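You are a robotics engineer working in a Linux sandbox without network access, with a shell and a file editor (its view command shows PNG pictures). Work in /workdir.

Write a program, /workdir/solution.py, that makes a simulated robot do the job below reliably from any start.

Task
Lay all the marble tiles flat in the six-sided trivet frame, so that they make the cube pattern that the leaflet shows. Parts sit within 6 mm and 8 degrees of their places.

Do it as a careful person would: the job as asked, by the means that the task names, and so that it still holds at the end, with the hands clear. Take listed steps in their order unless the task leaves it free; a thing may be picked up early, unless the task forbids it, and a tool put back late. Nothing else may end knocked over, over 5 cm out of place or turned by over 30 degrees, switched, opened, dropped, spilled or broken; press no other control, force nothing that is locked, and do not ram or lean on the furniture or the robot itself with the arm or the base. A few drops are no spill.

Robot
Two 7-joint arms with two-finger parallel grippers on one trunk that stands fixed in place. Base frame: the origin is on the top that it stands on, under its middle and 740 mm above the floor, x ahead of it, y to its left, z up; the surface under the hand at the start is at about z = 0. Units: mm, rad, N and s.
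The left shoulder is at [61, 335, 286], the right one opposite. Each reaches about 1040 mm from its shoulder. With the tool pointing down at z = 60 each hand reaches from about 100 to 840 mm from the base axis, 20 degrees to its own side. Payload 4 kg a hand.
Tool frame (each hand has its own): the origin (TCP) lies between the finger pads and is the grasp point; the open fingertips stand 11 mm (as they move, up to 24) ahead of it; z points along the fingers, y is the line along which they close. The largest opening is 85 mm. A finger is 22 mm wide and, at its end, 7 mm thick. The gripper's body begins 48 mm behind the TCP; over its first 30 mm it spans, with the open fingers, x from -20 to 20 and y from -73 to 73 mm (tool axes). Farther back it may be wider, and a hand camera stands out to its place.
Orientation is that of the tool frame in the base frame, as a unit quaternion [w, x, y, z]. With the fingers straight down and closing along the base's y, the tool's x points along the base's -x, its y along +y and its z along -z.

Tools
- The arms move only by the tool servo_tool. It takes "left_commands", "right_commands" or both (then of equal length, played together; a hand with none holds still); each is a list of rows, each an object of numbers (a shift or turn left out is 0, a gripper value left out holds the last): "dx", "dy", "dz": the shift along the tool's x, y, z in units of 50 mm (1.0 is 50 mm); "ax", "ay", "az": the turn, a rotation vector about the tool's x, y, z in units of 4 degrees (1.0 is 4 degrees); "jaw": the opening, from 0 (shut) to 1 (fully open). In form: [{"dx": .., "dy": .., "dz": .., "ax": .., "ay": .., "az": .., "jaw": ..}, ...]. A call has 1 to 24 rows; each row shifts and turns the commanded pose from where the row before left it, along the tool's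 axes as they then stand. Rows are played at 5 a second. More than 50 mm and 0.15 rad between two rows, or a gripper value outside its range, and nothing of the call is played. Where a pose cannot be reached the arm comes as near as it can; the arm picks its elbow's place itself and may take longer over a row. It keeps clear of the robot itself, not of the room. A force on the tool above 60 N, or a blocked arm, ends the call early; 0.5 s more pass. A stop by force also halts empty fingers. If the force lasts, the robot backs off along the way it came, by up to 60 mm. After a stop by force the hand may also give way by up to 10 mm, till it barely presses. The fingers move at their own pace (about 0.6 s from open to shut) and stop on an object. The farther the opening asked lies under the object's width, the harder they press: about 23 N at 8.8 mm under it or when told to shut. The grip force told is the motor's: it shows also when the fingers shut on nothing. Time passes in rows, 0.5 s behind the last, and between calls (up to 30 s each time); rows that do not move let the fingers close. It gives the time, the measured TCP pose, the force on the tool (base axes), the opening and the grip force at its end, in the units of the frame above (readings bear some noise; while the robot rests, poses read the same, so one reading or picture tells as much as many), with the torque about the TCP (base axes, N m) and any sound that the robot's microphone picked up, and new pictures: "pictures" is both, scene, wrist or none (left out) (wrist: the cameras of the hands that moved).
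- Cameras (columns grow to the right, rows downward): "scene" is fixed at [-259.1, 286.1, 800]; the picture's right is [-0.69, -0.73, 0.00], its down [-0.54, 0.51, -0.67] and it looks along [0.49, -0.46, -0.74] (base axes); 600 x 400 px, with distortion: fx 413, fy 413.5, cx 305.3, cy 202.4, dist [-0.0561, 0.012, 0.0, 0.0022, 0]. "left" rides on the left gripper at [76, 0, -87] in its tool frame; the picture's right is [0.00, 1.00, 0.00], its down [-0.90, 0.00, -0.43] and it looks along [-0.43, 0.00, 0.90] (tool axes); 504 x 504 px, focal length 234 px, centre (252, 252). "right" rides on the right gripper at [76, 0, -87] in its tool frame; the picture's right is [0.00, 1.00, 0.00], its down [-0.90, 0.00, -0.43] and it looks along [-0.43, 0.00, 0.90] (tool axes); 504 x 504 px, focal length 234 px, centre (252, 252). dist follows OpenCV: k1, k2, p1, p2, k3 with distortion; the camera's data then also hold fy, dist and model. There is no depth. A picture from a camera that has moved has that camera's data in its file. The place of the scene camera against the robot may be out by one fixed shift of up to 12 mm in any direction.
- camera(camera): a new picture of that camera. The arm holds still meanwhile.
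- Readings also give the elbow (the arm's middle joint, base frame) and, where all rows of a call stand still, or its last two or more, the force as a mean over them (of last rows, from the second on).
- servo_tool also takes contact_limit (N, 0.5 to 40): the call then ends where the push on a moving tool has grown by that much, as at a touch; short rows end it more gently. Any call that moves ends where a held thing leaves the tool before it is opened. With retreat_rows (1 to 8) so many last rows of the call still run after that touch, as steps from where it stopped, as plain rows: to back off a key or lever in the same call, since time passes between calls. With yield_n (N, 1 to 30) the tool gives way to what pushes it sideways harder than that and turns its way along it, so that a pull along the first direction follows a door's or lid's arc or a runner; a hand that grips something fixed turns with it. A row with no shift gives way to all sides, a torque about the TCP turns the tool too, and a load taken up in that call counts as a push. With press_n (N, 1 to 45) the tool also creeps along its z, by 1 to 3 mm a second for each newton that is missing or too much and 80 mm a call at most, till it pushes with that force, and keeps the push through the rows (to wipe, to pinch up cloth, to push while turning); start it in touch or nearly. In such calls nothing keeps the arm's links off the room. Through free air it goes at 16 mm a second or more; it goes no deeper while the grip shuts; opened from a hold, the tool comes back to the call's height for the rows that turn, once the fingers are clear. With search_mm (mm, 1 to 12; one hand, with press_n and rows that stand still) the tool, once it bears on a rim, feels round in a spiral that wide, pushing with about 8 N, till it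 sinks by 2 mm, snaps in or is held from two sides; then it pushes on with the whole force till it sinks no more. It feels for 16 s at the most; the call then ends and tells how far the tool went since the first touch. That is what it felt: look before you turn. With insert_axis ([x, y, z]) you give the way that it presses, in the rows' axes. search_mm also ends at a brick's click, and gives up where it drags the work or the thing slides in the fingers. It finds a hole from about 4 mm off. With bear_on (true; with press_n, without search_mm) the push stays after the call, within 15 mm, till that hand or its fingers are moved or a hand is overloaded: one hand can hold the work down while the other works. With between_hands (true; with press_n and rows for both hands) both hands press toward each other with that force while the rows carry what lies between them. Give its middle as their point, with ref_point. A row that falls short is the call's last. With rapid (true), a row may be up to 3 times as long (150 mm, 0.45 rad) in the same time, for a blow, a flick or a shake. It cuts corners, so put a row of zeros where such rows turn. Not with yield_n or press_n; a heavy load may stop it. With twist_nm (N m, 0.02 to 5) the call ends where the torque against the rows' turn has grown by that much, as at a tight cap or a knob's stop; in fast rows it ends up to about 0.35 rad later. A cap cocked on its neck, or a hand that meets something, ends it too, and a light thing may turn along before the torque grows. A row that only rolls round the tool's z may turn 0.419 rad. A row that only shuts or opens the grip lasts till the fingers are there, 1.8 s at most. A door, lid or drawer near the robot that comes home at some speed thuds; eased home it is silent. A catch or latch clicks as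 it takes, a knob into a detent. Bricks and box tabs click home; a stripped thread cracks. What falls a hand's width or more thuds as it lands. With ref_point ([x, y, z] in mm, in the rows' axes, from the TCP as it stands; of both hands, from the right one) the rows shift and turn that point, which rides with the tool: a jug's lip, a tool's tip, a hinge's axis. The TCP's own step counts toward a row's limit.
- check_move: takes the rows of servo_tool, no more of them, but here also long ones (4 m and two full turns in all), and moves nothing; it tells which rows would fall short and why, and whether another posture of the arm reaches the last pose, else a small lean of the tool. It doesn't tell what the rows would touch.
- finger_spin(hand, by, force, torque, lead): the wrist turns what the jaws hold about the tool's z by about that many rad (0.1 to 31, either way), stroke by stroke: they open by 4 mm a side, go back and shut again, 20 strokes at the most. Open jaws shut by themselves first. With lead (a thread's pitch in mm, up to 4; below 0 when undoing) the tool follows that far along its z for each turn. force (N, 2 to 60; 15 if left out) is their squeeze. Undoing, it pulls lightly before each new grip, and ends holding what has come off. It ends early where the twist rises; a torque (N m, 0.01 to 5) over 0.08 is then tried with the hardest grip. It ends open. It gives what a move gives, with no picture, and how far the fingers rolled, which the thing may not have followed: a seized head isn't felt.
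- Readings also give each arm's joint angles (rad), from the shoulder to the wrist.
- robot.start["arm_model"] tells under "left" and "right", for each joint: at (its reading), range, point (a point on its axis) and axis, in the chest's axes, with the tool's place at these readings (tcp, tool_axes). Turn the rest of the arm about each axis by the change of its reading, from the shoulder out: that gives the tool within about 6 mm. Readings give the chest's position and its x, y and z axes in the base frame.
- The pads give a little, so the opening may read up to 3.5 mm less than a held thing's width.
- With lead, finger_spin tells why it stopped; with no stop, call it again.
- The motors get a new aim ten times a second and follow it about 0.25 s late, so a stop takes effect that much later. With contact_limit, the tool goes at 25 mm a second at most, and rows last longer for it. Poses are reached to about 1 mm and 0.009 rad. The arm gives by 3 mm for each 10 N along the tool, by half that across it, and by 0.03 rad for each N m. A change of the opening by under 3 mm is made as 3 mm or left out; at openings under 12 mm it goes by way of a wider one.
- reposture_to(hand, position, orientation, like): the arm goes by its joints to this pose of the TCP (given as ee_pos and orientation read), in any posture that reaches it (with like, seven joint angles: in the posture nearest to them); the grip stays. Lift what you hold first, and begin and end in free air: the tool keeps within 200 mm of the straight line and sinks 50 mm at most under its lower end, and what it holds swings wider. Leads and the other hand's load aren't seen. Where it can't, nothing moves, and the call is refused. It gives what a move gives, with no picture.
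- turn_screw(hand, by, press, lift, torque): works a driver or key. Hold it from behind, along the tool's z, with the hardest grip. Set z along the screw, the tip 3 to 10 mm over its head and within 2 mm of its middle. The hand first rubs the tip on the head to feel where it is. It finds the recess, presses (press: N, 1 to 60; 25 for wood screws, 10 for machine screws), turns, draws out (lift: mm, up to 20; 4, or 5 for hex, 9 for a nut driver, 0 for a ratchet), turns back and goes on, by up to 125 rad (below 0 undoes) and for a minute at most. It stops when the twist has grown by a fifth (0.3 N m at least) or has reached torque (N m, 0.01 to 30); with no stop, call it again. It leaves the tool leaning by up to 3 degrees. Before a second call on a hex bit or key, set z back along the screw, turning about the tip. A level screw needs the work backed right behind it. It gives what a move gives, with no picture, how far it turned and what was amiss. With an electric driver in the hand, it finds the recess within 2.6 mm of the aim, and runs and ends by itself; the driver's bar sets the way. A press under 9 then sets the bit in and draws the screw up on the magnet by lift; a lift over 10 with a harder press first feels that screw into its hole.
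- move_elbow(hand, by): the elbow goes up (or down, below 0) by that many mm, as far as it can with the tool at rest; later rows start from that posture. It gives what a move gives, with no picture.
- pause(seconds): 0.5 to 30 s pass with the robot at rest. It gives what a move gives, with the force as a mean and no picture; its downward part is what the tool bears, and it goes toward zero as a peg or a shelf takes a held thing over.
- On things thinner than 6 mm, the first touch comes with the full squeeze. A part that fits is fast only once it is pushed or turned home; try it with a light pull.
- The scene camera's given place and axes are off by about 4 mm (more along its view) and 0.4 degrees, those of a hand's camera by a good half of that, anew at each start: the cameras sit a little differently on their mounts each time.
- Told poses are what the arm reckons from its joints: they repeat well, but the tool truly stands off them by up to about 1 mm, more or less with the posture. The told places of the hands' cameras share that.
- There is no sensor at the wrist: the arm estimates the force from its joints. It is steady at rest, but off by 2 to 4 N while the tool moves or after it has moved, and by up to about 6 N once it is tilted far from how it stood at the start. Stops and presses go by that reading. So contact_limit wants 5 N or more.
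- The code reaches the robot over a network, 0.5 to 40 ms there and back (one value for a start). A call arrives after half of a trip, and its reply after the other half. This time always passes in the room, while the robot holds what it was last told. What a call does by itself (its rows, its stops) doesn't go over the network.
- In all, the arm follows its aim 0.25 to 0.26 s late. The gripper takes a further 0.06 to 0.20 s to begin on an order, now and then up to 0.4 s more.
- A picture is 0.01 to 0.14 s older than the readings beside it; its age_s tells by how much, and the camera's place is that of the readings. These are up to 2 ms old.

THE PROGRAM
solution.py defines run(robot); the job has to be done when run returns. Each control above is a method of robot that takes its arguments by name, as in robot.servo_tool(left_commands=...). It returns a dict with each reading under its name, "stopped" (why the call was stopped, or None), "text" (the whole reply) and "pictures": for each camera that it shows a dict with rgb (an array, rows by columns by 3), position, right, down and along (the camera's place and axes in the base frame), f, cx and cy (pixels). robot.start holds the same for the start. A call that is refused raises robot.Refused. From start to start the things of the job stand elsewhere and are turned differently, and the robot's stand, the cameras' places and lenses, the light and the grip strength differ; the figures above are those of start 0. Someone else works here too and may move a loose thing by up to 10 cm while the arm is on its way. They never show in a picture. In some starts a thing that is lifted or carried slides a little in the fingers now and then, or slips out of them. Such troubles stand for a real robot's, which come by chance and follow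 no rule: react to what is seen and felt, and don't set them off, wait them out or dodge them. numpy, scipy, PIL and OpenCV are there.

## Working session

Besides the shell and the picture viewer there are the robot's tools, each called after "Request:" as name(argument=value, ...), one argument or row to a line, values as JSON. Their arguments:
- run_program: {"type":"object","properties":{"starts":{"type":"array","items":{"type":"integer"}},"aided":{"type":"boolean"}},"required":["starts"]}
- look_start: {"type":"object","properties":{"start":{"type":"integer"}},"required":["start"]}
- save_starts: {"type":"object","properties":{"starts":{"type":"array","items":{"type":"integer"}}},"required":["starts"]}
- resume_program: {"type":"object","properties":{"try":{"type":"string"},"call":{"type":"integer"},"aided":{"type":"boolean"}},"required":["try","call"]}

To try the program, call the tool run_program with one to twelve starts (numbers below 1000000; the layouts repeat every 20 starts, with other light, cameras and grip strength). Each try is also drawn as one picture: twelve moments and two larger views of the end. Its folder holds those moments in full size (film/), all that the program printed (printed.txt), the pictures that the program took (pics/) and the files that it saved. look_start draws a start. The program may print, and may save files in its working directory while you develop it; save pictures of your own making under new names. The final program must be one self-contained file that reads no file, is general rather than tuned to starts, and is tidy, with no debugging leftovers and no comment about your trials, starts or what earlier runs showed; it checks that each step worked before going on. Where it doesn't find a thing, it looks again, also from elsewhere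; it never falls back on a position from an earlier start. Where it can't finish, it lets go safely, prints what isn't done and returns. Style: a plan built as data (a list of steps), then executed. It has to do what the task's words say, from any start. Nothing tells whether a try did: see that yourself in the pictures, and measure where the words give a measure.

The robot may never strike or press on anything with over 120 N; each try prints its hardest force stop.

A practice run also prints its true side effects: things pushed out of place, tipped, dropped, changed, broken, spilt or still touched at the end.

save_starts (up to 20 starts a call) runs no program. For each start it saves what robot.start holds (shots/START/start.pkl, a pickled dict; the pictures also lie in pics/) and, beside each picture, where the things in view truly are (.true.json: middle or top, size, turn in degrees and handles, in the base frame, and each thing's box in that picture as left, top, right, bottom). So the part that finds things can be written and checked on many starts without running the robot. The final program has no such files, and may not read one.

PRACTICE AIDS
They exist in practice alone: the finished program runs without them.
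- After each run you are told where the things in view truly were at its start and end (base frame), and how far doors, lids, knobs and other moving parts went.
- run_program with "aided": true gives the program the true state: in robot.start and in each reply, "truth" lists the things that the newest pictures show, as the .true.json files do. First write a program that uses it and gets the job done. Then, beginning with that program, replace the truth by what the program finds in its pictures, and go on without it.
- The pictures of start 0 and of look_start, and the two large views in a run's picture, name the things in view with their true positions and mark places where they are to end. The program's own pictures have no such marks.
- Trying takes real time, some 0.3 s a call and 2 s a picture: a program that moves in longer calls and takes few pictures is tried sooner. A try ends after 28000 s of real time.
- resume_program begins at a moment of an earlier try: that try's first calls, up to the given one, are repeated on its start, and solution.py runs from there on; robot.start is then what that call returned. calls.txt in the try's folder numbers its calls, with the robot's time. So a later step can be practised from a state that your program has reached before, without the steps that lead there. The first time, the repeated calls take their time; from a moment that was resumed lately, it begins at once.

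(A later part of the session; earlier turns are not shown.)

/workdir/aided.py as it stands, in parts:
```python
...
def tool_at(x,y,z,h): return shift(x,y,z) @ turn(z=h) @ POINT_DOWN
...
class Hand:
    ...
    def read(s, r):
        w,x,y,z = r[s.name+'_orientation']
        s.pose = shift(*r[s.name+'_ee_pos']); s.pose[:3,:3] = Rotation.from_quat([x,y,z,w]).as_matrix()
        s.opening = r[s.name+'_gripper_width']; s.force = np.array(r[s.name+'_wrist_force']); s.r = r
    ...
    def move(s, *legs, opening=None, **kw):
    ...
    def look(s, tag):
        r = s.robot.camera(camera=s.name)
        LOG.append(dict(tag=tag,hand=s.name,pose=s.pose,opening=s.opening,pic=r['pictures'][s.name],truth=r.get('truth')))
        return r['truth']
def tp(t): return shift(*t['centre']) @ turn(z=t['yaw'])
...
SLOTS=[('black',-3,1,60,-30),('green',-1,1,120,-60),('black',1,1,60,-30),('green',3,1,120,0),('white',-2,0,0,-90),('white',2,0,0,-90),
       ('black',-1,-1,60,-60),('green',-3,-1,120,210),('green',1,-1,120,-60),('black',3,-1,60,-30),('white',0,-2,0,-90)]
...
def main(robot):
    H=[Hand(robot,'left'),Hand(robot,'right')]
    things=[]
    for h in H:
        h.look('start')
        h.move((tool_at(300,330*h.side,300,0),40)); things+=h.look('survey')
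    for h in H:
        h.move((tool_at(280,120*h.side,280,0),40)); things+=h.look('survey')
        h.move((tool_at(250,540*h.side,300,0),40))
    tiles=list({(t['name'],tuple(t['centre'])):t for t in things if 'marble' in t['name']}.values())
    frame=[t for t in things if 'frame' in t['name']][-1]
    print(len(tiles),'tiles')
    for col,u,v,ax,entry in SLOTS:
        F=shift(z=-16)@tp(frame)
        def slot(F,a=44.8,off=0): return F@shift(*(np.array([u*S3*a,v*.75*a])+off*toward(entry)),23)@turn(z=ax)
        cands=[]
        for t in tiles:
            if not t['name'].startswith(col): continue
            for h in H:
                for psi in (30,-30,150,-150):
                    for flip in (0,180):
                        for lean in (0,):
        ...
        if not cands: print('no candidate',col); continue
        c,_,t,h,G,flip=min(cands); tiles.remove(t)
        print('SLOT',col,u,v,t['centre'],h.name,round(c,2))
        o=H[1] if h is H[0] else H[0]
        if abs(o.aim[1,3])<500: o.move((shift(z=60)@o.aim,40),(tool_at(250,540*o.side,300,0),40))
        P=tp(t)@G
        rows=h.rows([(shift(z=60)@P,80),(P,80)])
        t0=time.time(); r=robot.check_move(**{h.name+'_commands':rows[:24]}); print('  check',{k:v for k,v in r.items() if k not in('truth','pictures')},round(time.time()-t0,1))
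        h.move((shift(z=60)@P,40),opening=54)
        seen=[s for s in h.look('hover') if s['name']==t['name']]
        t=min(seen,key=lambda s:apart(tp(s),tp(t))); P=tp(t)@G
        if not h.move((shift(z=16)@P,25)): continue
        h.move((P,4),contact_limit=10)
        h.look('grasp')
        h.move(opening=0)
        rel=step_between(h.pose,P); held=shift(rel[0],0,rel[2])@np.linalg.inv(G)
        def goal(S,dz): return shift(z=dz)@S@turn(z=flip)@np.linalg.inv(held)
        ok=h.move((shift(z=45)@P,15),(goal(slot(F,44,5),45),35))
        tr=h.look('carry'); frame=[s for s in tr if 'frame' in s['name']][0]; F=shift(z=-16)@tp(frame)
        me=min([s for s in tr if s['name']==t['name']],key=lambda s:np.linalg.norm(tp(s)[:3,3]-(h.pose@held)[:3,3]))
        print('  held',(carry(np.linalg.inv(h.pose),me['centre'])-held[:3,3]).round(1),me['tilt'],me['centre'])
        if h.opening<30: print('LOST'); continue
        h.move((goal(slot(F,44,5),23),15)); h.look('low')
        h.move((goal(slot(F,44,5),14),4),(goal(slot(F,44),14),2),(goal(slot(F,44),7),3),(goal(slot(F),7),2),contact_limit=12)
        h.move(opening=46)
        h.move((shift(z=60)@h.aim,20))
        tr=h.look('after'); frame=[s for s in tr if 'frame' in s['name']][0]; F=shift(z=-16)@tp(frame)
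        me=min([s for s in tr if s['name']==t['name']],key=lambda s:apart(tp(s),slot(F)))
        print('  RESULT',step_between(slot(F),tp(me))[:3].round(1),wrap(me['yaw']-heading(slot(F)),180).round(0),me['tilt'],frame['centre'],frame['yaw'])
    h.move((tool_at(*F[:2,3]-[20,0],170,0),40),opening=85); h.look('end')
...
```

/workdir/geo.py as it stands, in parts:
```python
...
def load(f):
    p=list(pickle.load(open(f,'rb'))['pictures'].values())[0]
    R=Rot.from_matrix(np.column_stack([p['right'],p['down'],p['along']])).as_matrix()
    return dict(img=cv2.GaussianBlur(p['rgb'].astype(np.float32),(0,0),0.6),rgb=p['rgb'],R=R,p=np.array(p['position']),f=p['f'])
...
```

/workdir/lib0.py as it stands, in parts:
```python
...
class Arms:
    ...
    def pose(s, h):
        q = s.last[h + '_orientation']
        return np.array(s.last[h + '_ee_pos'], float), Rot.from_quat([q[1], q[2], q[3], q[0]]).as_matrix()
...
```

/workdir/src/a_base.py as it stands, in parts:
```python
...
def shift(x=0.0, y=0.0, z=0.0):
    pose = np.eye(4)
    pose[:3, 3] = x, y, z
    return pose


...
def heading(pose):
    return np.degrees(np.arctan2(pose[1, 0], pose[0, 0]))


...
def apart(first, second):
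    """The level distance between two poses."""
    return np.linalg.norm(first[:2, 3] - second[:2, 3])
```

```bash
cd /workdir; for r in runs/005* runs/006*; do grep -E "SLOT|RESULT|held|LOST|stopp|candidate|thud|short" $r/printed.txt | cut -c1-330; done; grep -m2 check runs/005*/printed.txt
```

```text
SLOT black -3 1 [186.0, 187.0, 17.0] right 0.78
  check {'stopped': None, 'text': 'every row is in reach', 'every row is in reach': ''} 1.0
  held [ 0.4 -0.6  0.4] 0 [327.0, 77.0, 67.0]
  RESULT [0.1 0.5 0. ] 0.0 0 [295.0, 25.0, 16.0] -91.0
SLOT green -1 1 [268.0, -180.0, 17.0] right 0.92
  check {'stopped': None, 'text': 'every row is in reach', 'every row is in reach': ''} 0.2
  held [-1.  -0.6  0.3] 0 [324.0, 42.0, 67.0]
  RESULT [0.2 0.1 0. ] 0.0 0 [295.0, 25.0, 16.0] -91.0
SLOT black 1 1 [351.0, -166.0, 17.0] left 0.58
  check {'stopped': None, 'text': 'every row is in reach', 'every row is in reach': ''} 0.9
  held [-0.1  0.5  0.4] 0 [324.0, 1.0, 68.0]
  RESULT [-0.2 -0.1  0. ] 1.0 0 [295.0, 25.0, 16.0] -91.0
SLOT green 3 1 [393.0, 308.0, 17.0] left 1.28
  check {'stopped': None, 'text': 'every row is in reach', 'every row is in reach': ''} 0.2
  held [ 0.4 -0.6  0.4] 0 [328.0, -37.0, 67.0]
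  RESULT [0.7 0.5 0. ] 0.0 0 [295.0, 25.0, 16.0] -91.0
SLOT white -2 0 [295.0, 210.0, 17.0] right 0.49
  check {'stopped': None, 'text': 'every row is in reach', 'every row is in reach': ''} 0.9
  held [-1.5 -0.5 -0.3] 1 [289.0, 62.0, 68.0]
  RESULT [ 0.8 -0.7  0. ] 1.0 0 [295.0, 25.0, 16.0] -91.0
SLOT white 2 0 [356.0, 201.0, 17.0] left 0.77
  check {'stopped': None, 'text': 'every row is in reach', 'every row is in reach': ''} 0.9
  held [-0.2 -0.1  0.5] 0 [290.0, -13.0, 67.0]
  RESULT [0.2 0.7 0. ] 0.0 0 [295.0, 25.0, 16.0] -91.0
SLOT black -1 -1 [385.0, -253.0, 17.0] right 1.31
  check {'stopped': None, 'text': 'every row is in reach', 'every row is in reach': ''} 0.9
  held [-0.4 -0.  -0.2] 0 [257.0, 43.0, 68.0]
  RESULT [0.2 0.1 0. ] 0.0 0 [295.0, 25.0, 16.0] -91.0
SLOT green -3 -1 [220.0, 320.0, 17.0] right 1.8
  check {'stopped': None, 'text': 'every row is in reach', 'every row is in reach': ''} 0.2
  held [-0.6 -0.4  0.5] 0 [260.0, 87.0, 68.0]
  RESULT [-0.3  0.4  0. ] 0.0 0 [295.0, 25.0, 16.0] -91.0
SLOT green 1 -1 [185.0, -292.0, 17.0] left 1.83
  check {'stopped': None, 'text': 'every row is in reach', 'every row is in reach': ''} 0.3
  held [-0.3 -0.2  0.2] 0 [257.0, 5.0, 67.0]
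  RESULT [-0.2 -0.1  0. ] 0.0 0 [295.0, 25.0, 16.0] -91.0
SLOT black 3 -1 [290.0, -303.0, 17.0] left 1.87
  check {'stopped': None, 'text': 'every row is in reach', 'every row is in reach': ''} 0.2
  held [0.6 0.1 0.5] 0 [258.0, -36.0, 69.0]
  RESULT [-0.1 -0.5  0. ] 0.0 0 [295.0, 25.0, 16.0] -91.0
SLOT white 0 -2 [295.0, 320.0, 17.0] right 1.95
  check {'stopped': None, 'text': 'every row is in reach', 'every row is in reach': ''} 0.3
  held [-0.9  0.1  0.1] 0 [224.0, 25.0, 68.0]
  RESULT [ 0.2 -0.8  0. ] 0.0 0 [295.0, 25.0, 16.0] -91.0
  l 3.1 [300. 330. 300.] 0 e [  98.8 -113.9   -7.6    0.4   -0.    94. ] F [ 0.8 -1.   0.3] w 85.1 J [ 0.5  1.1  2.2  1.7 -0.9  2.1 -3.1] 4.3s left hand out of reach, approached as far as the arm can: row 12 (row 12: joint 6, 7 at its end (1 is at the shoulder); short by 12.0 mm and 0.14 rad)
  l 9.1 [280. 120. 280.] 0 e [ 1.172e+02 -3.230e+02 -2.760e+01  1.000e-01 -0.000e+00  9.400e+01] F [ 1.3 -0.6  0.8] w 85.1 J [ 0.5  1.1  2.2  1.7 -0.9  2.1 -3.1] 1.1s left hand out of reach, approached as far as the arm can: row 1 (row 1: joint 6, 7 at its end (1 is at the shoulder); short by 28.0 mm and 0.14 rad)
  l 9.8 [250. 540. 300.] 0 e [ 1.445e+02  9.570e+01 -6.300e+00  1.000e-01 -0.000e+00  9.300e+01] F [ 1.6 -0.8  0.8] w 85.1 J [ 0.5  1.1  2.2  1.8 -0.9  2.  -3.1] 1.1s left hand out of reach, approached as far as the arm can: row 1 (row 1: joint 6, 7 at its end (1 is at the shoulder); short by 12.0 mm and 0.122 rad)
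SLOT black -3 1 [245.0, -100.0, 17.0] left 0.8
  check {'stopped': None, 'text': 'left hand would fall short: row 1, 2, 3, 4, 5, 6, 7, 8, 9 (row 1: joint 6, 7 at its end (1 is at the shoulder); short by 66.0 mm and 0.087 rad; another posture of the arm reaches the last pose)', 'left hand would fall short': 'row 1, 2, 3, 4, 5, 6, 7, 8, 9 (row 1: joint 6, 7 at its end (1 is at
  l 17.1 [ 245. -100.  103.] -53 e [-3.405e+02 -4.396e+02 -1.999e+02  7.000e-01 -2.000e-01  3.940e+01] F [1.6 0.1 0.1] w 54.3 J [ 0.5  1.1  2.3  1.8 -0.9  2.  -3.1] 1.7s left hand out of reach, approached as far as the arm can: row 1 (row 1: joint 6, 7 at its end (1 is at the shoulder); short by 28.0 mm and 0.035 rad)
SLOT green -1 1 [170.0, -100.0, 17.0] left 0.84
  check {'stopped': None, 'text': 'left hand would fall short: row 3, 4, 5, 6, 7, 8, 9 (row 3: joint 6, 7 at its end (1 is at the shoulder); short by 56.0 mm and 0.052 rad; another posture of the arm reaches the last pose)', 'left hand would fall short': 'row 3, 4, 5, 6, 7, 8, 9 (row 3: joint 6, 7 at its end (1 is at the shoulde
  l 20.2 [ 170. -100.  103.] -123 e [-3.868e+02  8.190e+01 -1.318e+02  2.000e-01 -0.000e+00 -2.320e+01] F [ 0.3 -1.9  0.3] w 54.3 J [ 1.   1.3  2.5  2.2 -0.7  2.1 -3.1] 1.9s left hand out of reach, approached as far as the arm can: row 5 (row 5: joint 6, 7 at its end (1 is at the shoulder); short by 30.0 mm and 0.017 rad)
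  l 20.9 [ 170. -100.   59.] -123 e [-3.767e+02  8.210e+01 -1.711e+02  9.000e-01 -2.000e-01 -2.210e+01] F [ 1.2 -2.1  0.6] w 54.3 J [ 1.1  1.3  2.5  2.2 -0.7  2.1 -3.1] 1.1s left hand out of reach, approached as far as the arm can: row 1 (row 1: joint 6, 7 at its end (1 is at the shoulder); short by 13.0 mm and 0.0 rad)
SLOT black 1 1 [320.0, -100.0, 17.0] left 0.6
  check {'stopped': None, 'text': 'left hand would fall short: row 1, 2, 3, 4, 5, 6, 7 (row 1: joint 6, 7 at its end (1 is at the shoulder); short by 63.0 mm and 0.14 rad; another posture of the arm reaches the last pose)', 'left hand would fall short': 'row 1, 2, 3, 4, 5, 6, 7 (row 1: joint 6, 7 at its end (1 is at the shoulder
  l 21.7 [ 320. -100.  103.] -56 e [-3.066e+02 -1.896e+02 -1.259e+02  9.000e-01  3.000e-01  4.490e+01] F [ 1.3 -2.   0.3] w 54.3 J [ 1.1  1.3  2.5  2.2 -0.7  2.1 -3.1] 1.1s left hand out of reach, approached as far as the arm can: row 1 (row 1: joint 6, 7 at its end (1 is at the shoulder); short by 38.0 mm and 0.07 rad)
  l 22.5 [ 320. -100.   59.] -56 e [-3.065e+02 -1.890e+02 -1.695e+02  9.000e-01  3.000e-01  4.490e+01] F [ 1.5 -2.3  0. ] w 54.3 J [ 1.1  1.3  2.5  2.2 -0.7  2.1 -3.1] 1.3s left hand out of reach, approached as far as the arm can: row 1 (row 1: joint 6, 7 at its end (1 is at the shoulder); short by 24.0 mm and 0.052 rad)
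SLOT green 3 1 [320.0, 370.0, 17.0] left 1.36
  check {'stopped': None, 'text': 'left hand would fall short: row 1, 2, 3, 4, 5, 6, 7, 8, 9, 10, 11, 12, 13, 14, 15, 16, 17, 18, 19, 20, 21 (row 1: joint 6, 7 at its end (1 is at the shoulder); short by 7.0 mm and 0.14 rad; another posture of the arm reaches the last pose)', 'left hand would fall short': 'row 1, 2, 3, 4, 5, 6, 
  l 23.2 [320. 370. 103.] 59 e [-100.6   43.3 -125.2    0.2    1.2  159.3] F [ 1.6 -2.2  0.3] w 54.3 J [ 1.1  1.3  2.5  2.2 -0.7  2.1 -3.1] 1.2s left hand out of reach, approached as far as the arm can: row 1 (row 1: joint 6, 7 at its end (1 is at the shoulder); short by 7.0 mm and 0.14 rad)
  l 24.0 [320. 370.  59.] 59 e [ -99.5   42.2 -167.5    0.     1.3  158.5] F [ 1.4 -2.8  0.8] w 54.3 J [ 1.1  1.3  2.5  2.2 -0.7  2.1 -3.1] 1.3s left hand out of reach, approached as far as the arm can: row 1 (row 1: joint 6, 7 at its end (1 is at the shoulder); short by 8.0 mm and 0.122 rad)
SLOT white -2 0 [320.0, 260.0, 17.0] left 0.6
  check {'stopped': None, 'text': 'left hand would fall short: row 1, 2, 3, 4, 5, 6 (row 1: joint 6, 7 at its end (1 is at the shoulder); short by 23.0 mm and 0.122 rad; another posture of the arm reaches the last pose)', 'left hand would fall short': 'row 1, 2, 3, 4, 5, 6 (row 1: joint 6, 7 at its end (1 is at the shoulder); sh
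  l 24.8 [320. 260. 103.] -60 e [ -10.3   11.7 -121.5    0.9    0.3   38.9] F [ 0.9 -3.2  1.4] w 54.3 J [ 1.1  1.3  2.5  2.2 -0.7  2.1 -3.1] 1.0s left hand out of reach, approached as far as the arm can: row 1 (row 1: joint 6, 7 at its end (1 is at the shoulder); short by 23.0 mm and 0.122 rad)
  l 25.6 [320. 260.  59.] -60 e [ -12.1   12.  -162.     0.8    0.4   38.5] F [ 1.3 -3.3  1.9] w 54.3 J [ 1.1  1.3  2.5  2.2 -0.7  2.  -3.1] 1.1s left hand out of reach, approached as far as the arm can: row 1 (row 1: joint 6, 7 at its end (1 is at the shoulder); short by 21.0 mm and 0.087 rad)
SLOT white 2 0 [245.0, 260.0, 17.0] right 0.94
  l 26.3 [250. 540. 300.] 0 e [ 52.8 274.7  69.6   0.5   0.8  98.5] F [ 1.6 -2.3  1.1] w 54.3 J [ 1.1  1.3  2.5  2.2 -0.7  2.1 -3.1] 1.1s left hand out of reach, approached as far as the arm can: row 1 (row 1: joint 6, 7 at its end (1 is at the shoulder); short by 21.0 mm and 0.0 rad)
  check {'stopped': None, 'text': 'right hand would fall short: row 6, 7, 8, 9, 10, 11, 12 (row 6: the arm would meet the other arm; short by 23.0 mm and 0.035 rad; no clear posture reaches the last pose from here)', 'right hand would fall short': 'row 6, 7, 8, 9, 10, 11, 12 (row 6: the arm would meet the other arm; short by 23.
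  r 29.2 [245. 260. 103.] 64 e [-3.467e+02  1.719e+02 -9.530e+01  1.000e-01  1.000e-01  3.080e+01] F [0.4 0.2 0.6] w 54.0 J [ 0.8  0.1  0.   2.2 -0.   0.9 -0.2] 3.9s right hand out of reach, approached as far as the arm can: row 11 (row 11: the arm would meet the other arm; short by 6.0 mm and 0.0 rad)
  r 30.0 [245. 260.  59.] 64 e [-3.469e+02  1.724e+02 -1.394e+02  2.000e-01  1.000e-01  3.090e+01] F [0.3 0.3 0.8] w 54.0 J [ 0.8  0.1  0.   2.2 -0.   0.9 -0.2] 1.4s right hand out of reach, approached as far as the arm can: row 1 (row 1: the arm would meet the other arm; short by 24.0 mm and 0.035 rad)
SLOT black -1 -1 [320.0, -232.0, 17.0] right 1.43
  l 30.7 [250. 540. 300.] 0 e [ 52.2 272.4  59.3   0.7   1.4  99. ] F [ 2.  -2.4  0.7] w 54.3 J [ 1.1  1.3  2.5  2.2 -0.7  2.1 -3.1] 1.1s left hand out of reach, approached as far as the arm can: row 1 (row 1: joint 6, 7 at its end (1 is at the shoulder); short by 21.0 mm and 0.0 rad)
  check {'stopped': None, 'text': 'every row is in reach', 'every row is in reach': ''} 0.2
  r 40.5 [203. 105.  94.] 109 e [-2.27e+02  7.00e-01  3.70e+00 -1.00e-01 -1.00e-01  1.75e+01] F [1.3 0.5 0.3] w 38.0 J [ 0.2  0.5 -0.8  2.2  0.7  0.6  0.1] 7.7s right hand out of reach, approached as far as the arm can: row 8 (row 8: the arm would meet the other arm; short by 32.0 mm and 0.052 rad)
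  held [ 0.1 -0.2 -0.7] 1 [277.0, -109.0, 65.0]
  r 41.3 [203. 105.  72.] 109 e [-2.273e+02  7.000e-01 -1.840e+01 -1.000e-01 -1.000e-01  1.750e+01] F [1.3 0.4 0.2] w 38.0 J [ 0.2  0.5 -0.8  2.2  0.7  0.6  0.1] 1.5s right hand out of reach, approached as far as the arm can: row 1 (row 1: the arm would meet the other arm; short by 14.0 mm and 0.017 rad)
  r 43.5 [207. 107.  56.] 109 e [-2.27e+02 -4.30e+00 -3.42e+01 -1.00e-01 -1.00e-01  1.75e+01] F [0.2 0.8 0.1] w 38.0 J [ 0.2  0.5 -0.8  2.2  0.7  0.6  0.1] 5.7s right hand out of reach, approached as far as the arm can: row 1 (row 1: the arm would meet the other arm; short by 4.0 mm and 0.0 rad)
  r 45.7 [ 277. -109.  150.] 91 e [ 0.1 -0.1 60.  -0.   0.  -0. ] F [0.3 0.9 0.6] w 46.0 J [ 0.2  0.5 -0.8  2.2  0.7  0.6  0.1] 0.9s right hand out of reach, approached as far as the arm can: row 1 (row 1: the arm would meet the other arm; short by 15.0 mm and 0.0 rad)
  RESULT [-157.6   90.3   -6. ] -60.0 0 [236.0, 82.0, 16.0] -101.0
SLOT green -3 -1 [170.0, 370.0, 17.0] right 2.61
  l 46.5 [250. 540. 300.] 0 e [ 51.1 271.1  50.1   0.7   1.4  98.9] F [ 1.4 -1.6 -0.2] w 54.3 J [ 1.1  1.2  2.5  2.2 -0.7  2.1 -3.1] 1.1s left hand out of reach, approached as far as the arm can: row 1 (row 1: joint 6, 7 at its end (1 is at the shoulder); short by 21.0 mm and 0.0 rad)
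  check {'stopped': None, 'text': 'right hand would fall short: row 1, 2, 3, 4, 5, 6, 7, 8 (row 1: the arm would meet the other arm; short by 66.0 mm and 0.07 rad; no clear posture reaches the last pose from here)', 'right hand would fall short': 'row 1, 2, 3, 4, 5, 6, 7, 8 (row 1: the arm would meet the other arm; short by 66.0
  r 47.7 [170. 370. 103.] 57 e [-3.405e+02  3.471e+02  1.210e+01 -2.000e-01  0.000e+00 -3.390e+01] F [ 0.3 -1.   0. ] w 54.0 J [ 0.2  0.5 -0.8  2.2  0.7  0.6  0.1] 2.0s right hand out of reach, approached as far as the arm can: row 1 (row 1: the arm would meet the other arm; short by 33.0 mm and 0.035 rad)
  r 48.5 [170. 370.  59.] 57 e [-3.405e+02  3.471e+02 -3.190e+01 -2.000e-01  0.000e+00 -3.390e+01] F [ 0.3 -1.   0.1] w 54.0 J [ 0.2  0.5 -0.8  2.2  0.7  0.6  0.1] 1.8s right hand out of reach, approached as far as the arm can: row 1 (row 1: the arm would meet the other arm; short by 24.0 mm and 0.035 rad)
SLOT green 1 -1 [141.0, -259.0, 17.0] left 2.81
  r 49.2 [ 250. -540.  300.] 0 e [ 2.580e+01 -4.356e+02  2.080e+02 -1.000e-01  1.000e-01 -9.090e+01] F [ 0.  -0.3 -0.8] w 54.0 J [ 0.2  0.5 -0.8  2.2  0.6  0.6  0.1] 1.0s right hand out of reach, approached as far as the arm can: row 1 (row 1: the arm would meet the other arm; short by 29.0 mm and 0.0 rad)
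  check {'stopped': None, 'text': 'left hand would fall short: row 1, 2, 3, 4, 5, 6, 7, 8, 9 (row 1: joint 6, 7 at its end (1 is at the shoulder); short by 71.0 mm and 0.14 rad; no clear posture reaches the last pose from here; it does with the tool turned by [-0.192, 0.175, 0.0] rad about the base axes)', 'left hand would fall 
  l 50.0 [ 141. -259.  103.] -42 e [-234.3 -499.5 -147.     1.     1.    57. ] F [ 1.4 -1.5 -0.1] w 54.3 J [ 1.1  1.2  2.5  2.2 -0.7  2.1 -3.1] 1.2s left hand out of reach, approached as far as the arm can: row 1 (row 1: joint 6, 7 at its end (1 is at the shoulder); short by 38.0 mm and 0.07 rad)
  l 50.8 [ 141. -259.   59.] -42 e [-234.3 -499.5 -191.     1.     1.    57. ] F [ 1.5 -1.6 -0.2] w 54.3 J [ 1.1  1.2  2.5  2.2 -0.7  2.1 -3.1] 1.4s left hand out of reach, approached as far as the arm can: row 1 (row 1: joint 6, 7 at its end (1 is at the shoulder); short by 24.0 mm and 0.035 rad)
SLOT black 3 -1 [147.0, 279.0, 17.0] right 2.73
  l 51.5 [250. 540. 300.] 0 e [ 49.8 269.4  41.3   0.7   1.4  99. ] F [ 1.9 -1.1  0.4] w 54.3 J [ 1.1  1.2  2.5  2.1 -0.7  2.1 -3.1] 1.8s left hand out of reach, approached as far as the arm can: row 1 (row 1: joint 6, 7 at its end (1 is at the shoulder); short by 21.0 mm and 0.0 rad)
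  check {'stopped': None, 'text': 'right hand would fall short: row 1, 2, 3, 4, 5, 6, 7 (row 1: the arm would meet the other arm; short by 60.0 mm and 0.105 rad; no clear posture reaches the last pose from here)', 'right hand would fall short': 'row 1, 2, 3, 4, 5, 6, 7 (row 1: the arm would meet the other arm; short by 60.0 mm a
  r 52.2 [147. 279. 103.] 49 e [-2.008e+02  3.423e+02  1.080e+01 -2.000e-01  1.000e-01 -4.110e+01] F [-1.4  0.3 -0.1] w 54.0 J [ 0.2  0.5 -0.8  2.2  0.6  0.6  0.1] 1.2s right hand out of reach, approached as far as the arm can: row 1 (row 1: the arm would meet the other arm; short by 29.0 mm and 0.052 rad)
  r 53.0 [147. 279.  59.] 49 e [-200.8  342.4  -33.3    0.     0.   -41.1] F [-1.8  0.4  0.1] w 54.0 J [ 0.2  0.5 -0.8  2.2  0.6  0.6  0.1] 1.5s right hand out of reach, approached as far as the arm can: row 1 (row 1: the arm would meet the other arm; short by 25.0 mm and 0.052 rad)
no candidate white
  r 54.3 [216.  82. 170.] 0 e [ 57.7 179.2  78.    0.    0.  -90.1] F [-1.8  0.4  0.1] w 84.7 J [ 0.2  0.5 -0.8  2.2  0.6  0.6  0.1] 1.9s right hand out of reach, approached as far as the arm can: row 1 (row 1: the arm would meet the other arm; short by 17.0 mm and 0.14 rad)
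  r 55.0 [ 280. -120.  280.] 0 e [-6.30e+00 -2.28e+01  1.88e+02 -1.00e-01  1.00e-01 -9.01e+01] F [-1.9  0.4  0.1] w 84.7 J [ 0.2  0.5 -0.8  2.2  0.6  0.6  0.1] 1.2s right hand out of reach, approached as far as the arm can: row 1 (row 1: the arm would meet the other arm; short by 16.0 mm and 0.14 rad)
runs/005_start1/printed.txt:  check {'stopped': None, 'text': 'every row is in reach', 'every row is in reach': ''} 1.0
runs/005_start1/printed.txt:  check {'stopped': None, 'text': 'every row is in reach', 'every row is in reach': ''} 0.2
runs/005_start14/printed.txt:  check {'stopped': None, 'text': 'left hand would fall short: row 1, 2, 3, 4, 5, 6, 7, 8, 9 (row 1: joint 6, 7 at its end (1 is at the shoulder); short by 66.0 mm and 0.087 rad; another posture of the arm reaches the last pose)', 'left hand would fall short': 'row 1, 2, 3, 4, 5, 6, 7, 8, 9 (row 1: joint 6, 7 at its end (1 is at the shoulder); short by 66.0 mm and 0.087 rad; another posture of the arm reaches the last pose)'} 1.0
runs/005_start14/printed.txt:  check {'stopped': None, 'text': 'left hand would fall short: row 3, 4, 5, 6, 7, 8, 9 (row 3: joint 6, 7 at its end (1 is at the shoulder); short by 56.0 mm and 0.052 rad; another posture of the arm reaches the last pose)', 'left hand would fall short': 'row 3, 4, 5, 6, 7, 8, 9 (row 3: joint 6, 7 at its end (1 is at the shoulder); short by 56.0 mm and 0.052 rad; another posture of the arm reaches the last pose)'} 0.3grep: runs/006*/printed.txt: No such file or directory
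```

```bash
cd /workdir; python3 - <<'E'
import pickle,json,numpy as np,cv2
from PIL import Image
ims=[]
for i in range(20):
    d=pickle.load(open(f'shots/{i}/start.pkl','rb'))
    print(i,np.round(d['left_joint angles'],1),np.round(d['right_joint angles'],1))
    L=[t for t in json.load(open(f'shots/{i}/pics/000_scene.true.json'))['things'] if 'leaflet' in t['name']][0]
    a=np.radians(L['yaw']); u=np.array([np.cos(a),np.sin(a),0]); f=np.array([-u[1],u[0],0])
    U,Vv=np.meshgrid(np.linspace(-70,210,200),np.linspace(.5,0,110))
    X=np.array(L['centre'])*[1,1,0]+U[...,None]*u+(Vv[...,None]-.5)*190*f+Vv[...,None]*np.array([0,0,265])
    row=[]
    for c in ('right','scene'):
        p=d['pictures'][c]; q=(X-p['position'])@np.column_stack([p['right'],p['down'],p['along']]); uv=(q[...,:2]/q[...,2:]*p['f']+[p['cx'],p['cy']]).astype(np.float32)
        im=cv2.remap(p['rgb'],uv[...,0],uv[...,1],cv2.INTER_CUBIC); row.append((255*(im/255.)**.65).astype(np.uint8))
    ims.append(np.hstack(row))
M=np.vstack([np.hstack(ims[k:k+4]) for k in range(0,20,4)])
log=pickle.load(open('runs/005_start1/log.pkl','rb'))
sel=[[l for l in log if l['tag']==t][k]['pic']['rgb'][::-1,::-1] for t,k in [('carry',-2),('low',-1),('end',0)]]
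B=np.zeros((504,1600,3),np.uint8); B[:,:1512]=np.hstack(sel)
Image.fromarray(np.vstack([M,B])).save('pics/m1.png')
E
```

```text
0 [ 0.3  0.6 -0.5  1.1  0.3  1.5  2.5] [-0.6  0.6 -1.4  1.5  0.6  1.5  2.4]
1 [-0.6  0.5 -1.1  1.7  0.5  1.3  2.6] [-0.1  0.3 -0.7  1.5  0.2  1.3  2.5]
2 [-0.8  0.5 -1.3  1.5  0.5  1.5  2.6] [ 0.7  0.3 -0.1  1.5  0.   1.3  2.4]
3 [-0.8  0.5 -1.3  1.6  0.5  1.4  2.6] [ 0.   0.4 -0.6  1.6  0.2  1.2  2.4]
4 [-0.9  0.6 -1.5  1.8  0.6  1.4  2.5] [ 0.2  0.4 -0.5  1.5  0.2  1.3  2.4]
5 [ 0.3  0.3  0.9  1.8 -0.2  1.2 -2.5] [ 0.7  0.3 -0.1  1.5  0.   1.3  2.4]
6 [ 0.1  0.3 -0.5  1.5  0.1  1.4  2.6] [-0.1  0.3 -0.8  1.5  0.2  1.4  2.5]
7 [ 0.4  0.2 -0.3  1.5  0.1  1.4  2.4] [-0.7  0.7 -1.4  1.6  0.7  1.5  2.3]
8 [-0.9  0.5 -1.7  1.7  0.5  1.5  2.3] [ 0.2  0.4 -0.6  1.4  0.2  1.4  2.4]
9 [-0.7  0.4 -1.1  1.5  0.4  1.5  2.7] [ 0.4  0.2 -0.3  1.5  0.1  1.4  2.4]
10 [-0.7  0.6 -1.3  1.7  0.6  1.3  2.5] [ 0.2  0.4 -0.5  1.5  0.2  1.3  2.4]
11 [-0.2  0.5 -0.7  1.5  0.3  1.2  2.6] [-0.5  0.6 -1.1  1.5  0.5  1.4  2.5]
12 [-0.5  0.5 -1.   1.6  0.5  1.3  2.5] [-0.1  0.4 -0.8  1.7  0.3  1.2  2.5]
13 [-0.8  0.3 -1.   1.6  0.2  1.4  2.9] [ 0.3  0.5 -0.4  1.5  0.2  1.3  2.4]
14 [-0.   0.5  0.8  1.3 -0.3  1.5 -2.4] [ 0.8  0.4 -0.   1.3  0.   1.5  2.3]
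15 [-0.8  0.6 -1.7  1.7  0.6  1.6  2.2] [-0.   0.3 -0.7  1.5  0.2  1.4  2.5]
16 [ 0.2  0.5  0.7  1.4 -0.4  1.3 -2.6] [ 0.3  0.5 -0.4  1.4  0.2  1.3  2.4]
17 [-0.   0.3 -0.6  1.5  0.2  1.4  2.5] [-0.6  0.3 -1.3  1.6  0.3  1.5  2.5]
18 [ 1.9 -0.7  1.3  1.7  0.6  1.6  2.5] [ 0.6  0.3 -0.2  1.5  0.   1.3  2.4]
19 [-0.2  0.5 -0.7  1.6  0.3  1.2  2.6] [-0.1  0.3 -0.8  1.5  0.2  1.4  2.5]
```

View /workdir/pics/m1.png

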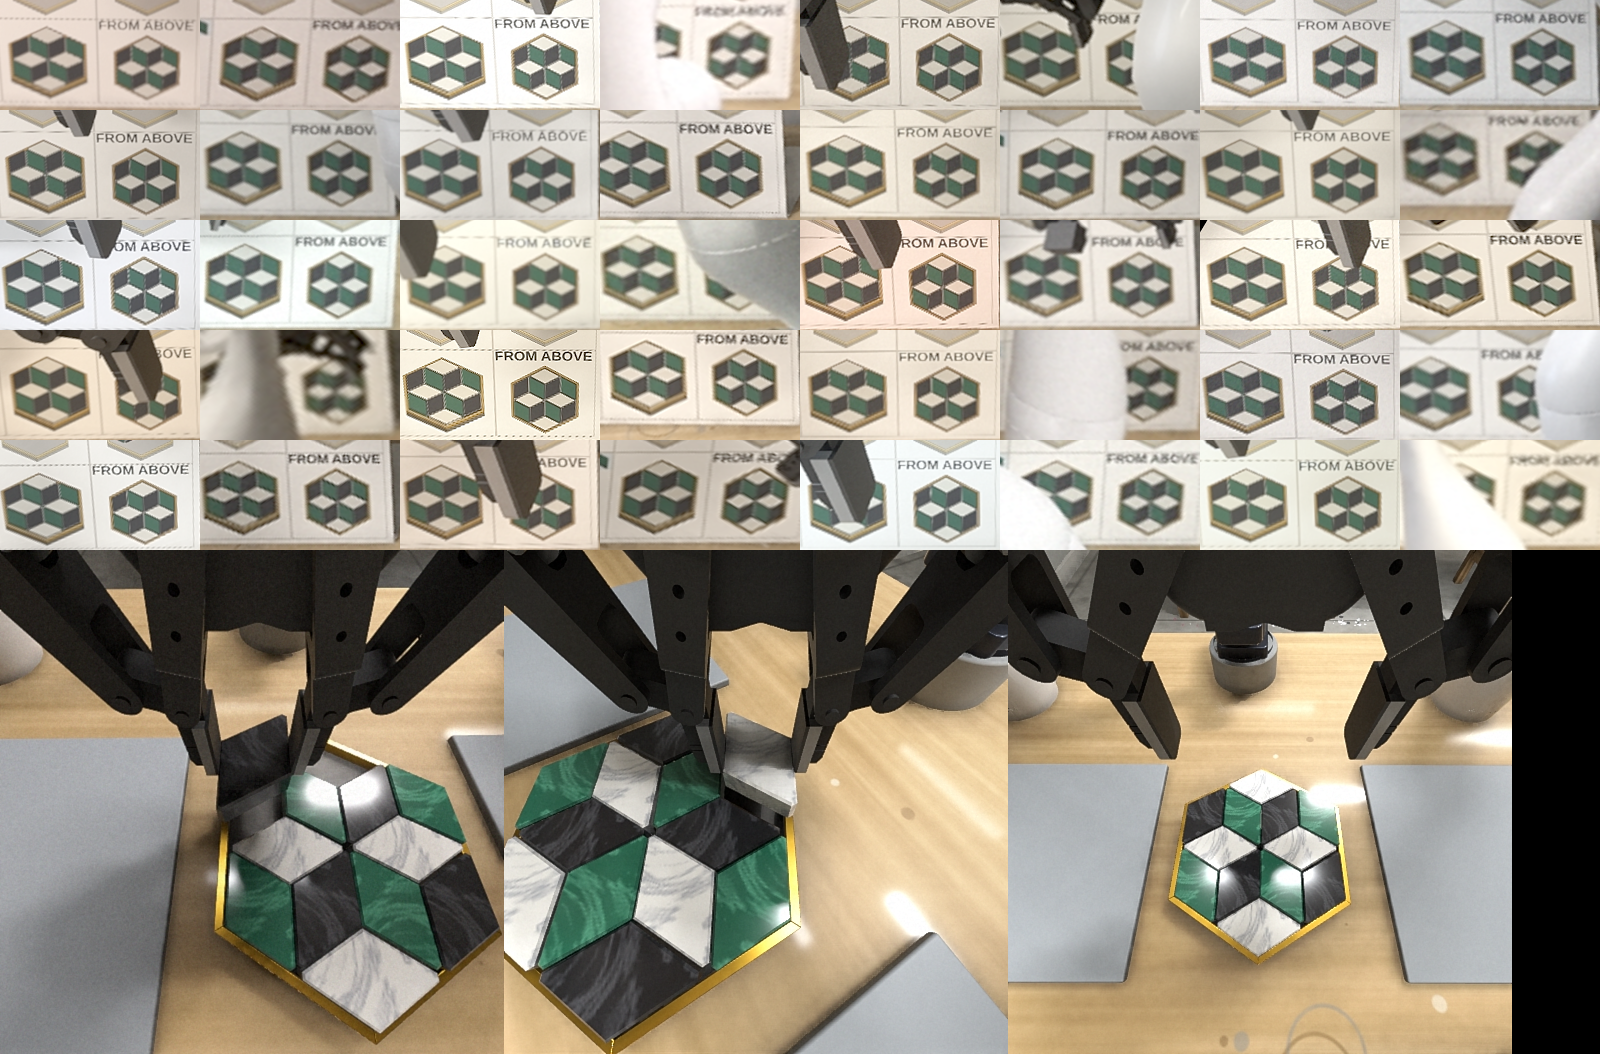

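```bash
cd /workdir; python3 - <<'E'
s=open('aided.py').read()
s=s.replace("LOG=[]\n","LOG=[]\nimport builtins\nOUT=open('log.txt','w')\ndef print(*a): builtins.print(*a,file=OUT,flush=True)\n")
s=s.replace("""        h.move((tool_at(300,330*h.side,300,0),40)); things+=h.look('survey')
""","""        h.move((tool_at(min(h.aim[0,3],400),h.aim[1,3],340,heading(h.aim)),40))
        r=robot.reposture_to(hand=h.name,position=[300,330*h.side,320],orientation=[0,1,0,0],like=[0,-0.15,0,1.95,0,1.35,0]); h.read(r); h.aim=h.pose
        print('repost',r['stopped'],r['time_s'],r[h.name+'_joint angles'],h.pose[:3,3])
        things+=h.look('survey')
""")
s=s.replace("    for col,u,v,ax,entry in SLOTS:\n","    todo=list(SLOTS); tries=0\n    while todo and tries<16:\n        tries+=1; job=todo.pop(0); col,u,v,ax,entry=job\n")
s=s.replace("if h.opening<30: print('LOST'); continue","""if h.opening<30 or not ok:
            print('LOST',me)
            h.move((shift(z=60)@h.aim,30),opening=85); tr=h.look('lost')
            h.move((tool_at(300,200*h.side,280,0),40)); tr+=h.look('survey')
            tiles.append(min([s for s in tr if s['name']==t['name']],key=lambda s:apart(tp(s),tp(me)))); todo.insert(0,job); print('LOST now',tiles[-1]); continue""")
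s=s.replace("        h.move((shift(z=60)@P,40),opening=54)\n","        if 'fall short' in r['text']: continue\n        h.move((shift(z=60)@P,40),opening=54)\n")
open('aided.py','w').write(s)
E
cat src/a_base.py aided.py > solution.py
```

```text
(no output)
```

Request:
run_program(
  starts=[14,3,5,8,11,18],
  aided=true,
)

```text
start 14: the program ran to its end; ended at 169 s after 141 calls; force stops 0; side effects: none; picture: runs/006_start14/film.png
truly, at the start (base frame, mm): trivet frame middle [236.0, 82.0, 16.0], turned -101.0 degrees; white marble tile middle [245.0, 370.0, 17.0], turned -86.0 degrees; white marble tile middle [245.0, 260.0, 17.0], turned -86.0 degrees; white marble tile middle [320.0, 260.0, 17.0], turned -90.0 degrees; green marble tile middle [170.0, 370.0, 17.0], turned -93.0 degrees; green marble tile middle [170.0, -100.0, 17.0], turned -93.0 degrees; green marble tile middle [141.0, -259.0, 17.0], turned -12.0 degrees; green marble tile middle [320.0, 370.0, 17.0], turned -91.0 degrees; black marble tile middle [320.0, -232.0, 17.0], turned -69.0 degrees; black marble tile middle [147.0, 279.0, 17.0], turned 79.0 degrees; black marble tile middle [245.0, -100.0, 17.0], turned -83.0 degrees; black marble tile middle [320.0, -100.0, 17.0], turned -86.0 degrees; trivet leaflet middle [499.0, 106.0, 133.0], turned -90.0 degrees; second tile board middle [245.0, -155.0, 4.0], turned -90.0 degrees
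truly, at the end (base frame, mm): trivet frame middle [236.0, 82.0, 16.0], turned -101.0 degrees; white marble tile middle [245.0, 370.0, 17.0], turned -86.0 degrees; white marble tile middle [228.0, 45.0, 23.0], turned -101.0 degrees; white marble tile middle [244.0, 120.0, 23.0], turned -101.0 degrees; green marble tile middle [170.0, 370.0, 17.0], turned -93.0 degrees; green marble tile middle [259.0, 18.0, 23.0], turned -161.0 degrees; green marble tile middle [141.0, -259.0, 17.0], turned -12.0 degrees; green marble tile middle [273.0, 94.0, 23.0], turned -161.0 degrees; black marble tile middle [208.0, 108.0, 23.0], turned -40.0 degrees; black marble tile middle [147.0, 279.0, 17.0], turned 79.0 degrees; black marble tile middle [280.0, 132.0, 23.0], turned -41.0 degrees; black marble tile middle [266.0, 57.0, 23.0], turned -41.0 degrees; second tile board middle [245.0, -155.0, 4.0], turned -90.0 degrees; trivet leaflet middle [499.0, 106.0, 133.0], turned -90.0 degrees; first tile board middle [245.0, 315.0, 4.0], turned -90.0 degrees

start 3: the program ran to its end; ended at 266 s after 242 calls; force stops 0; side effects: none; picture: runs/006_start3/film.png
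truly, at the start (base frame, mm): trivet frame middle [201.0, 24.0, 16.0], turned 83.0 degrees; white marble tile middle [245.0, 320.0, 17.0], turned -85.0 degrees; white marble tile middle [245.0, 210.0, 17.0], turned -86.0 degrees; white marble tile middle [320.0, 210.0, 17.0], turned -90.0 degrees; green marble tile middle [170.0, 320.0, 17.0], turned -93.0 degrees; green marble tile middle [137.0, -144.0, 17.0], turned -102.0 degrees; green marble tile middle [338.0, 359.0, 17.0], turned -20.0 degrees; black marble tile middle [266.0, -282.0, 17.0], turned 77.0 degrees; black marble tile middle [129.0, 211.0, 17.0], turned -162.0 degrees; black marble tile middle [245.0, -150.0, 17.0], turned -83.0 degrees; black marble tile middle [164.0, -232.0, 17.0], turned 172.0 degrees; trivet leaflet middle [503.0, 26.0, 133.0], turned -88.0 degrees; second tile board middle [245.0, -205.0, 4.0], turned -90.0 degrees; first tile board middle [245.0, 265.0, 4.0], turned -90.0 degrees
truly, at the end (base frame, mm): trivet frame middle [201.0, 24.0, 16.0], turned 83.0 degrees; white marble tile middle [245.0, 320.0, 17.0], turned -85.0 degrees; white marble tile middle [195.0, -18.0, 23.0], turned -98.0 degrees; white marble tile middle [205.0, 63.0, 23.0], turned -100.0 degrees; green marble tile middle [170.0, 320.0, 17.0], turned -93.0 degrees; green marble tile middle [137.0, -144.0, 17.0], turned -102.0 degrees; green marble tile middle [174.0, 86.0, 23.0], turned 23.0 degrees; green marble tile middle [165.0, 8.0, 23.0], turned 24.0 degrees; black marble tile middle [227.0, 4.0, 23.0], turned 142.0 degrees; black marble tile middle [129.0, 211.0, 17.0], turned -162.0 degrees; black marble tile middle [159.0, -31.0, 23.0], turned -38.0 degrees; black marble tile middle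 [170.0, 47.0, 23.0], turned 143.0 degrees; trivet leaflet middle [503.0, 26.0, 133.0], turned -88.0 degrees; first tile board middle [245.0, 265.0, 4.0], turned -90.0 degrees; second tile board middle [245.0, -205.0, 4.0], turned -90.0 degrees

start 5: the program ran to its end; ended at 192 s after 157 calls; force stops 0; side effects: none; picture: runs/006_start5/film.png
truly, at the start (base frame, mm): trivet frame middle [189.0, 75.0, 16.0], turned 178.0 degrees; white marble tile middle [245.0, 370.0, 17.0], turned -85.0 degrees; white marble tile middle [245.0, 260.0, 17.0], turned -86.0 degrees; white marble tile middle [320.0, 260.0, 17.0], turned -90.0 degrees; green marble tile middle [170.0, 370.0, 17.0], turned -93.0 degrees; green marble tile middle [166.0, -120.0, 17.0], turned -22.0 degrees; green marble tile middle [158.0, -233.0, 17.0], turned -83.0 degrees; green marble tile middle [332.0, 398.0, 17.0], turned 118.0 degrees; black marble tile middle [249.0, -183.0, 17.0], turned 83.0 degrees; black marble tile middle [170.0, 260.0, 17.0], turned -89.0 degrees; black marble tile middle [343.0, -193.0, 17.0], turned -7.0 degrees; black marble tile middle [320.0, -100.0, 17.0], turned -86.0 degrees; trivet leaflet middle [533.0, 152.0, 133.0], turned -97.0 degrees; first tile board middle [245.0, 315.0, 4.0], turned -90.0 degrees; second tile board middle [245.0, -155.0, 4.0], turned -90.0 degrees
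truly, at the end (base frame, mm): trivet frame middle [189.0, 75.0, 16.0], turned 178.0 degrees; white marble tile middle [245.0, 370.0, 17.0], turned -85.0 degrees; white marble tile middle [151.0, 75.0, 23.0], turned 178.0 degrees; white marble tile middle [228.0, 72.0, 23.0], turned 178.0 degrees; green marble tile middle [170.0, 370.0, 17.0], turned -93.0 degrees; green marble tile middle [207.0, 40.0, 23.0], turned -62.0 degrees; green marble tile middle [172.0, 109.0, 23.0], turned -62.0 degrees; green marble tile middle [130.0, 43.0, 23.0], turned 117.0 degrees; black marble tile middle [168.0, 41.0, 23.0], turned 58.0 degrees; black marble tile middle [133.0, 111.0, 23.0], turned -123.0 degrees; black marble tile middle [210.0, 109.0, 23.0], turned 58.0 degrees; black marble tile middle [247.0, 39.0, 23.0], turned -122.0 degrees; second tile board middle [245.0, -155.0, 4.0], turned -90.0 degrees; first tile board middle [245.0, 315.0, 4.0], turned -90.0 degrees; trivet leaflet middle [533.0, 152.0, 133.0], turned -97.0 degrees

start 8: the program ran to its end; ended at 277 s after 206 calls; force stops 0; side effects: none; picture: runs/006_start8/film.png
truly, at the start (base frame, mm): trivet frame middle [245.0, 42.0, 16.0], turned 96.0 degrees; white marble tile middle [295.0, 320.0, 17.0], turned -86.0 degrees; white marble tile middle [295.0, 210.0, 17.0], turned -86.0 degrees; white marble tile middle [370.0, 210.0, 17.0], turned -90.0 degrees; green marble tile middle [220.0, 320.0, 17.0], turned -93.0 degrees; green marble tile middle [199.0, -146.0, 17.0], turned -86.0 degrees; green marble tile middle [204.0, -239.0, 17.0], turned 16.0 degrees; green marble tile middle [391.0, 314.0, 17.0], turned 49.0 degrees; black marble tile middle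 [287.0, -246.0, 17.0], turned -83.0 degrees; black marble tile middle [220.0, 210.0, 17.0], turned -89.0 degrees; black marble tile middle [344.0, -116.0, 17.0], turned 69.0 degrees; black marble tile middle [364.0, -240.0, 17.0], turned 38.0 degrees; first tile board middle [295.0, 265.0, 4.0], turned -90.0 degrees; trivet leaflet middle [603.0, 119.0, 133.0], turned -84.0 degrees; second tile board middle [280.0, -192.0, 4.0], turned -83.0 degrees
truly, at the end (base frame, mm): trivet frame middle [245.0, 42.0, 16.0], turned 96.0 degrees; white marble tile middle [311.0, 45.0, 23.0], turned -84.0 degrees; white marble tile middle [248.0, 2.0, 23.0], turned -84.0 degrees; white marble tile middle [241.0, 81.0, 23.0], turned -84.0 degrees; green marble tile middle [276.0, 64.0, 23.0], turned -144.0 degrees; green marble tile middle [213.0, 18.0, 23.0], turned -144.0 degrees; green marble tile middle [285.0, -13.0, 23.0], turned 36.0 degrees; green marble tile middle [206.0, 96.0, 23.0], turned 36.0 degrees; black marble tile middle [273.0, 102.0, 23.0], turned -25.0 degrees; black marble tile middle [210.0, 56.0, 23.0], turned -24.0 degrees; black marble tile middle [217.0, -20.0, 23.0], turned 156.0 degrees; black marble tile middle [279.0, 25.0, 23.0], turned -24.0 degrees; second tile board middle [280.0, -192.0, 4.0], turned -83.0 degrees; first tile board middle [295.0, 265.0, 4.0], turned -90.0 degrees; trivet leaflet middle [603.0, 119.0, 133.0], turned -84.0 degrees

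start 11: the program ran to its end; ended at 241 s after 238 calls; force stops 0; side effects: none; picture: runs/006_start11/film.png
truly, at the start (base frame, mm): trivet frame middle [358.0, -40.0, 16.0], turned -91.0 degrees; white marble tile middle [345.0, 270.0, 17.0], turned -85.0 degrees; white marble tile middle [345.0, 160.0, 17.0], turned -86.0 degrees; white marble tile middle [420.0, 160.0, 17.0], turned -90.0 degrees; green marble tile middle [270.0, 270.0, 17.0], turned -93.0 degrees; green marble tile middle [245.0, -211.0, 17.0], turned 17.0 degrees; green marble tile middle [288.0, -367.0, 17.0], turned -83.0 degrees; green marble tile middle [445.0, 333.0, 16.0], turned -114.0 degrees; black marble tile middle [423.0, -325.0, 17.0], turned -111.0 degrees; black marble tile middle [266.0, 141.0, 17.0], turned -18.0 degrees; black marble tile middle [345.0, -200.0, 17.0], turned -83.0 degrees; black marble tile middle [420.0, -200.0, 17.0], turned -86.0 degrees; trivet leaflet middle [641.0, 46.0, 133.0], turned -83.0 degrees; first tile board middle [345.0, 215.0, 4.0], turned -90.0 degrees; second tile board middle [345.0, -255.0, 4.0], turned -90.0 degrees
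truly, at the end (base frame, mm): trivet frame middle [358.0, -40.0, 16.0], turned -91.0 degrees; white marble tile middle [345.0, 270.0, 17.0], turned -86.0 degrees; white marble tile middle [361.0, 0.0, 23.0], turned -91.0 degrees; white marble tile middle [385.0, 224.0, 17.0], turned -88.0 degrees; green marble tile middle [270.0, 270.0, 17.0], turned -93.0 degrees; green marble tile middle [392.0, -21.0, 23.0], turned 29.0 degrees; green marble tile middle [288.0, -367.0, 17.0], turned -83.0 degrees; green marble tile middle [390.0, -99.0, 23.0], turned -154.0 degrees; black marble tile middle [423.0, -325.0, 17.0], turned -111.0 degrees; black marble tile middle [394.0, 18.0, 23.0], turned -31.0 degrees; black marble tile middle [392.0, -59.0, 23.0], turned -31.0 degrees; black marble tile middle [420.0, -200.0, 17.0], turned -86.0 degrees; first tile board middle [345.0, 215.0, 4.0], turned -90.0 degrees; trivet leaflet middle [641.0, 46.0, 133.0], turned -83.0 degrees; second tile board middle [345.0, -255.0, 4.0], turned -90.0 degrees

start 18: the program ran to its end; ended at 220 s after 173 calls; force stops 0; side effects: none; picture: runs/006_start18/film.png
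truly, at the start (base frame, mm): trivet frame middle [353.0, 85.0, 16.0], turned -88.0 degrees; white marble tile middle [341.0, 387.0, 17.0], turned -88.0 degrees; white marble tile middle [337.0, 277.0, 17.0], turned -88.0 degrees; white marble tile middle [417.0, 285.0, 17.0], turned -141.0 degrees; green marble tile middle [266.0, 390.0, 17.0], turned -95.0 degrees; green marble tile middle [298.0, -146.0, 17.0], turned -120.0 degrees; green marble tile middle [236.0, -269.0, 17.0], turned -13.0 degrees; green marble tile middle [444.0, 407.0, 17.0], turned 15.0 degrees; black marble tile middle [334.0, -236.0, 17.0], turned -85.0 degrees; black marble tile middle [245.0, 243.0, 17.0], turned 14.0 degrees; black marble tile middle [426.0, -242.0, 17.0], turned 76.0 degrees; black marble tile middle [400.0, -120.0, 17.0], turned -81.0 degrees; second tile board middle [329.0, -181.0, 4.0], turned -85.0 degrees; first tile board middle [339.0, 332.0, 4.0], turned -92.0 degrees; trivet leaflet middle [606.0, 116.0, 133.0], turned -90.0 degrees
truly, at the end (base frame, mm): trivet frame middle [353.0, 85.0, 16.0], turned -88.0 degrees; white marble tile middle [286.0, 83.0, 23.0], turned -87.0 degrees; white marble tile middle [352.0, 123.0, 23.0], turned -88.0 degrees; white marble tile middle [354.0, 47.0, 23.0], turned 92.0 degrees; green marble tile middle [266.0, 390.0, 17.0], turned -95.0 degrees; green marble tile middle [386.0, 105.0, 23.0], turned -148.0 degrees; green marble tile middle [317.0, 142.0, 23.0], turned 32.0 degrees; green marble tile middle [389.0, 28.0, 23.0], turned 32.0 degrees; black marble tile middle [320.0, 103.0, 23.0], turned -28.0 degrees; black marble tile middle [385.0, 144.0, 23.0], turned -28.0 degrees; black marble tile middle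 [321.0, 25.0, 23.0], turned 151.0 degrees; black marble tile middle [388.0, 67.0, 23.0], turned -28.0 degrees; first tile board middle [339.0, 332.0, 4.0], turned -92.0 degrees; trivet leaflet middle [606.0, 116.0, 133.0], turned -90.0 degrees; second tile board middle [329.0, -181.0, 4.0], turned -85.0 degrees
```

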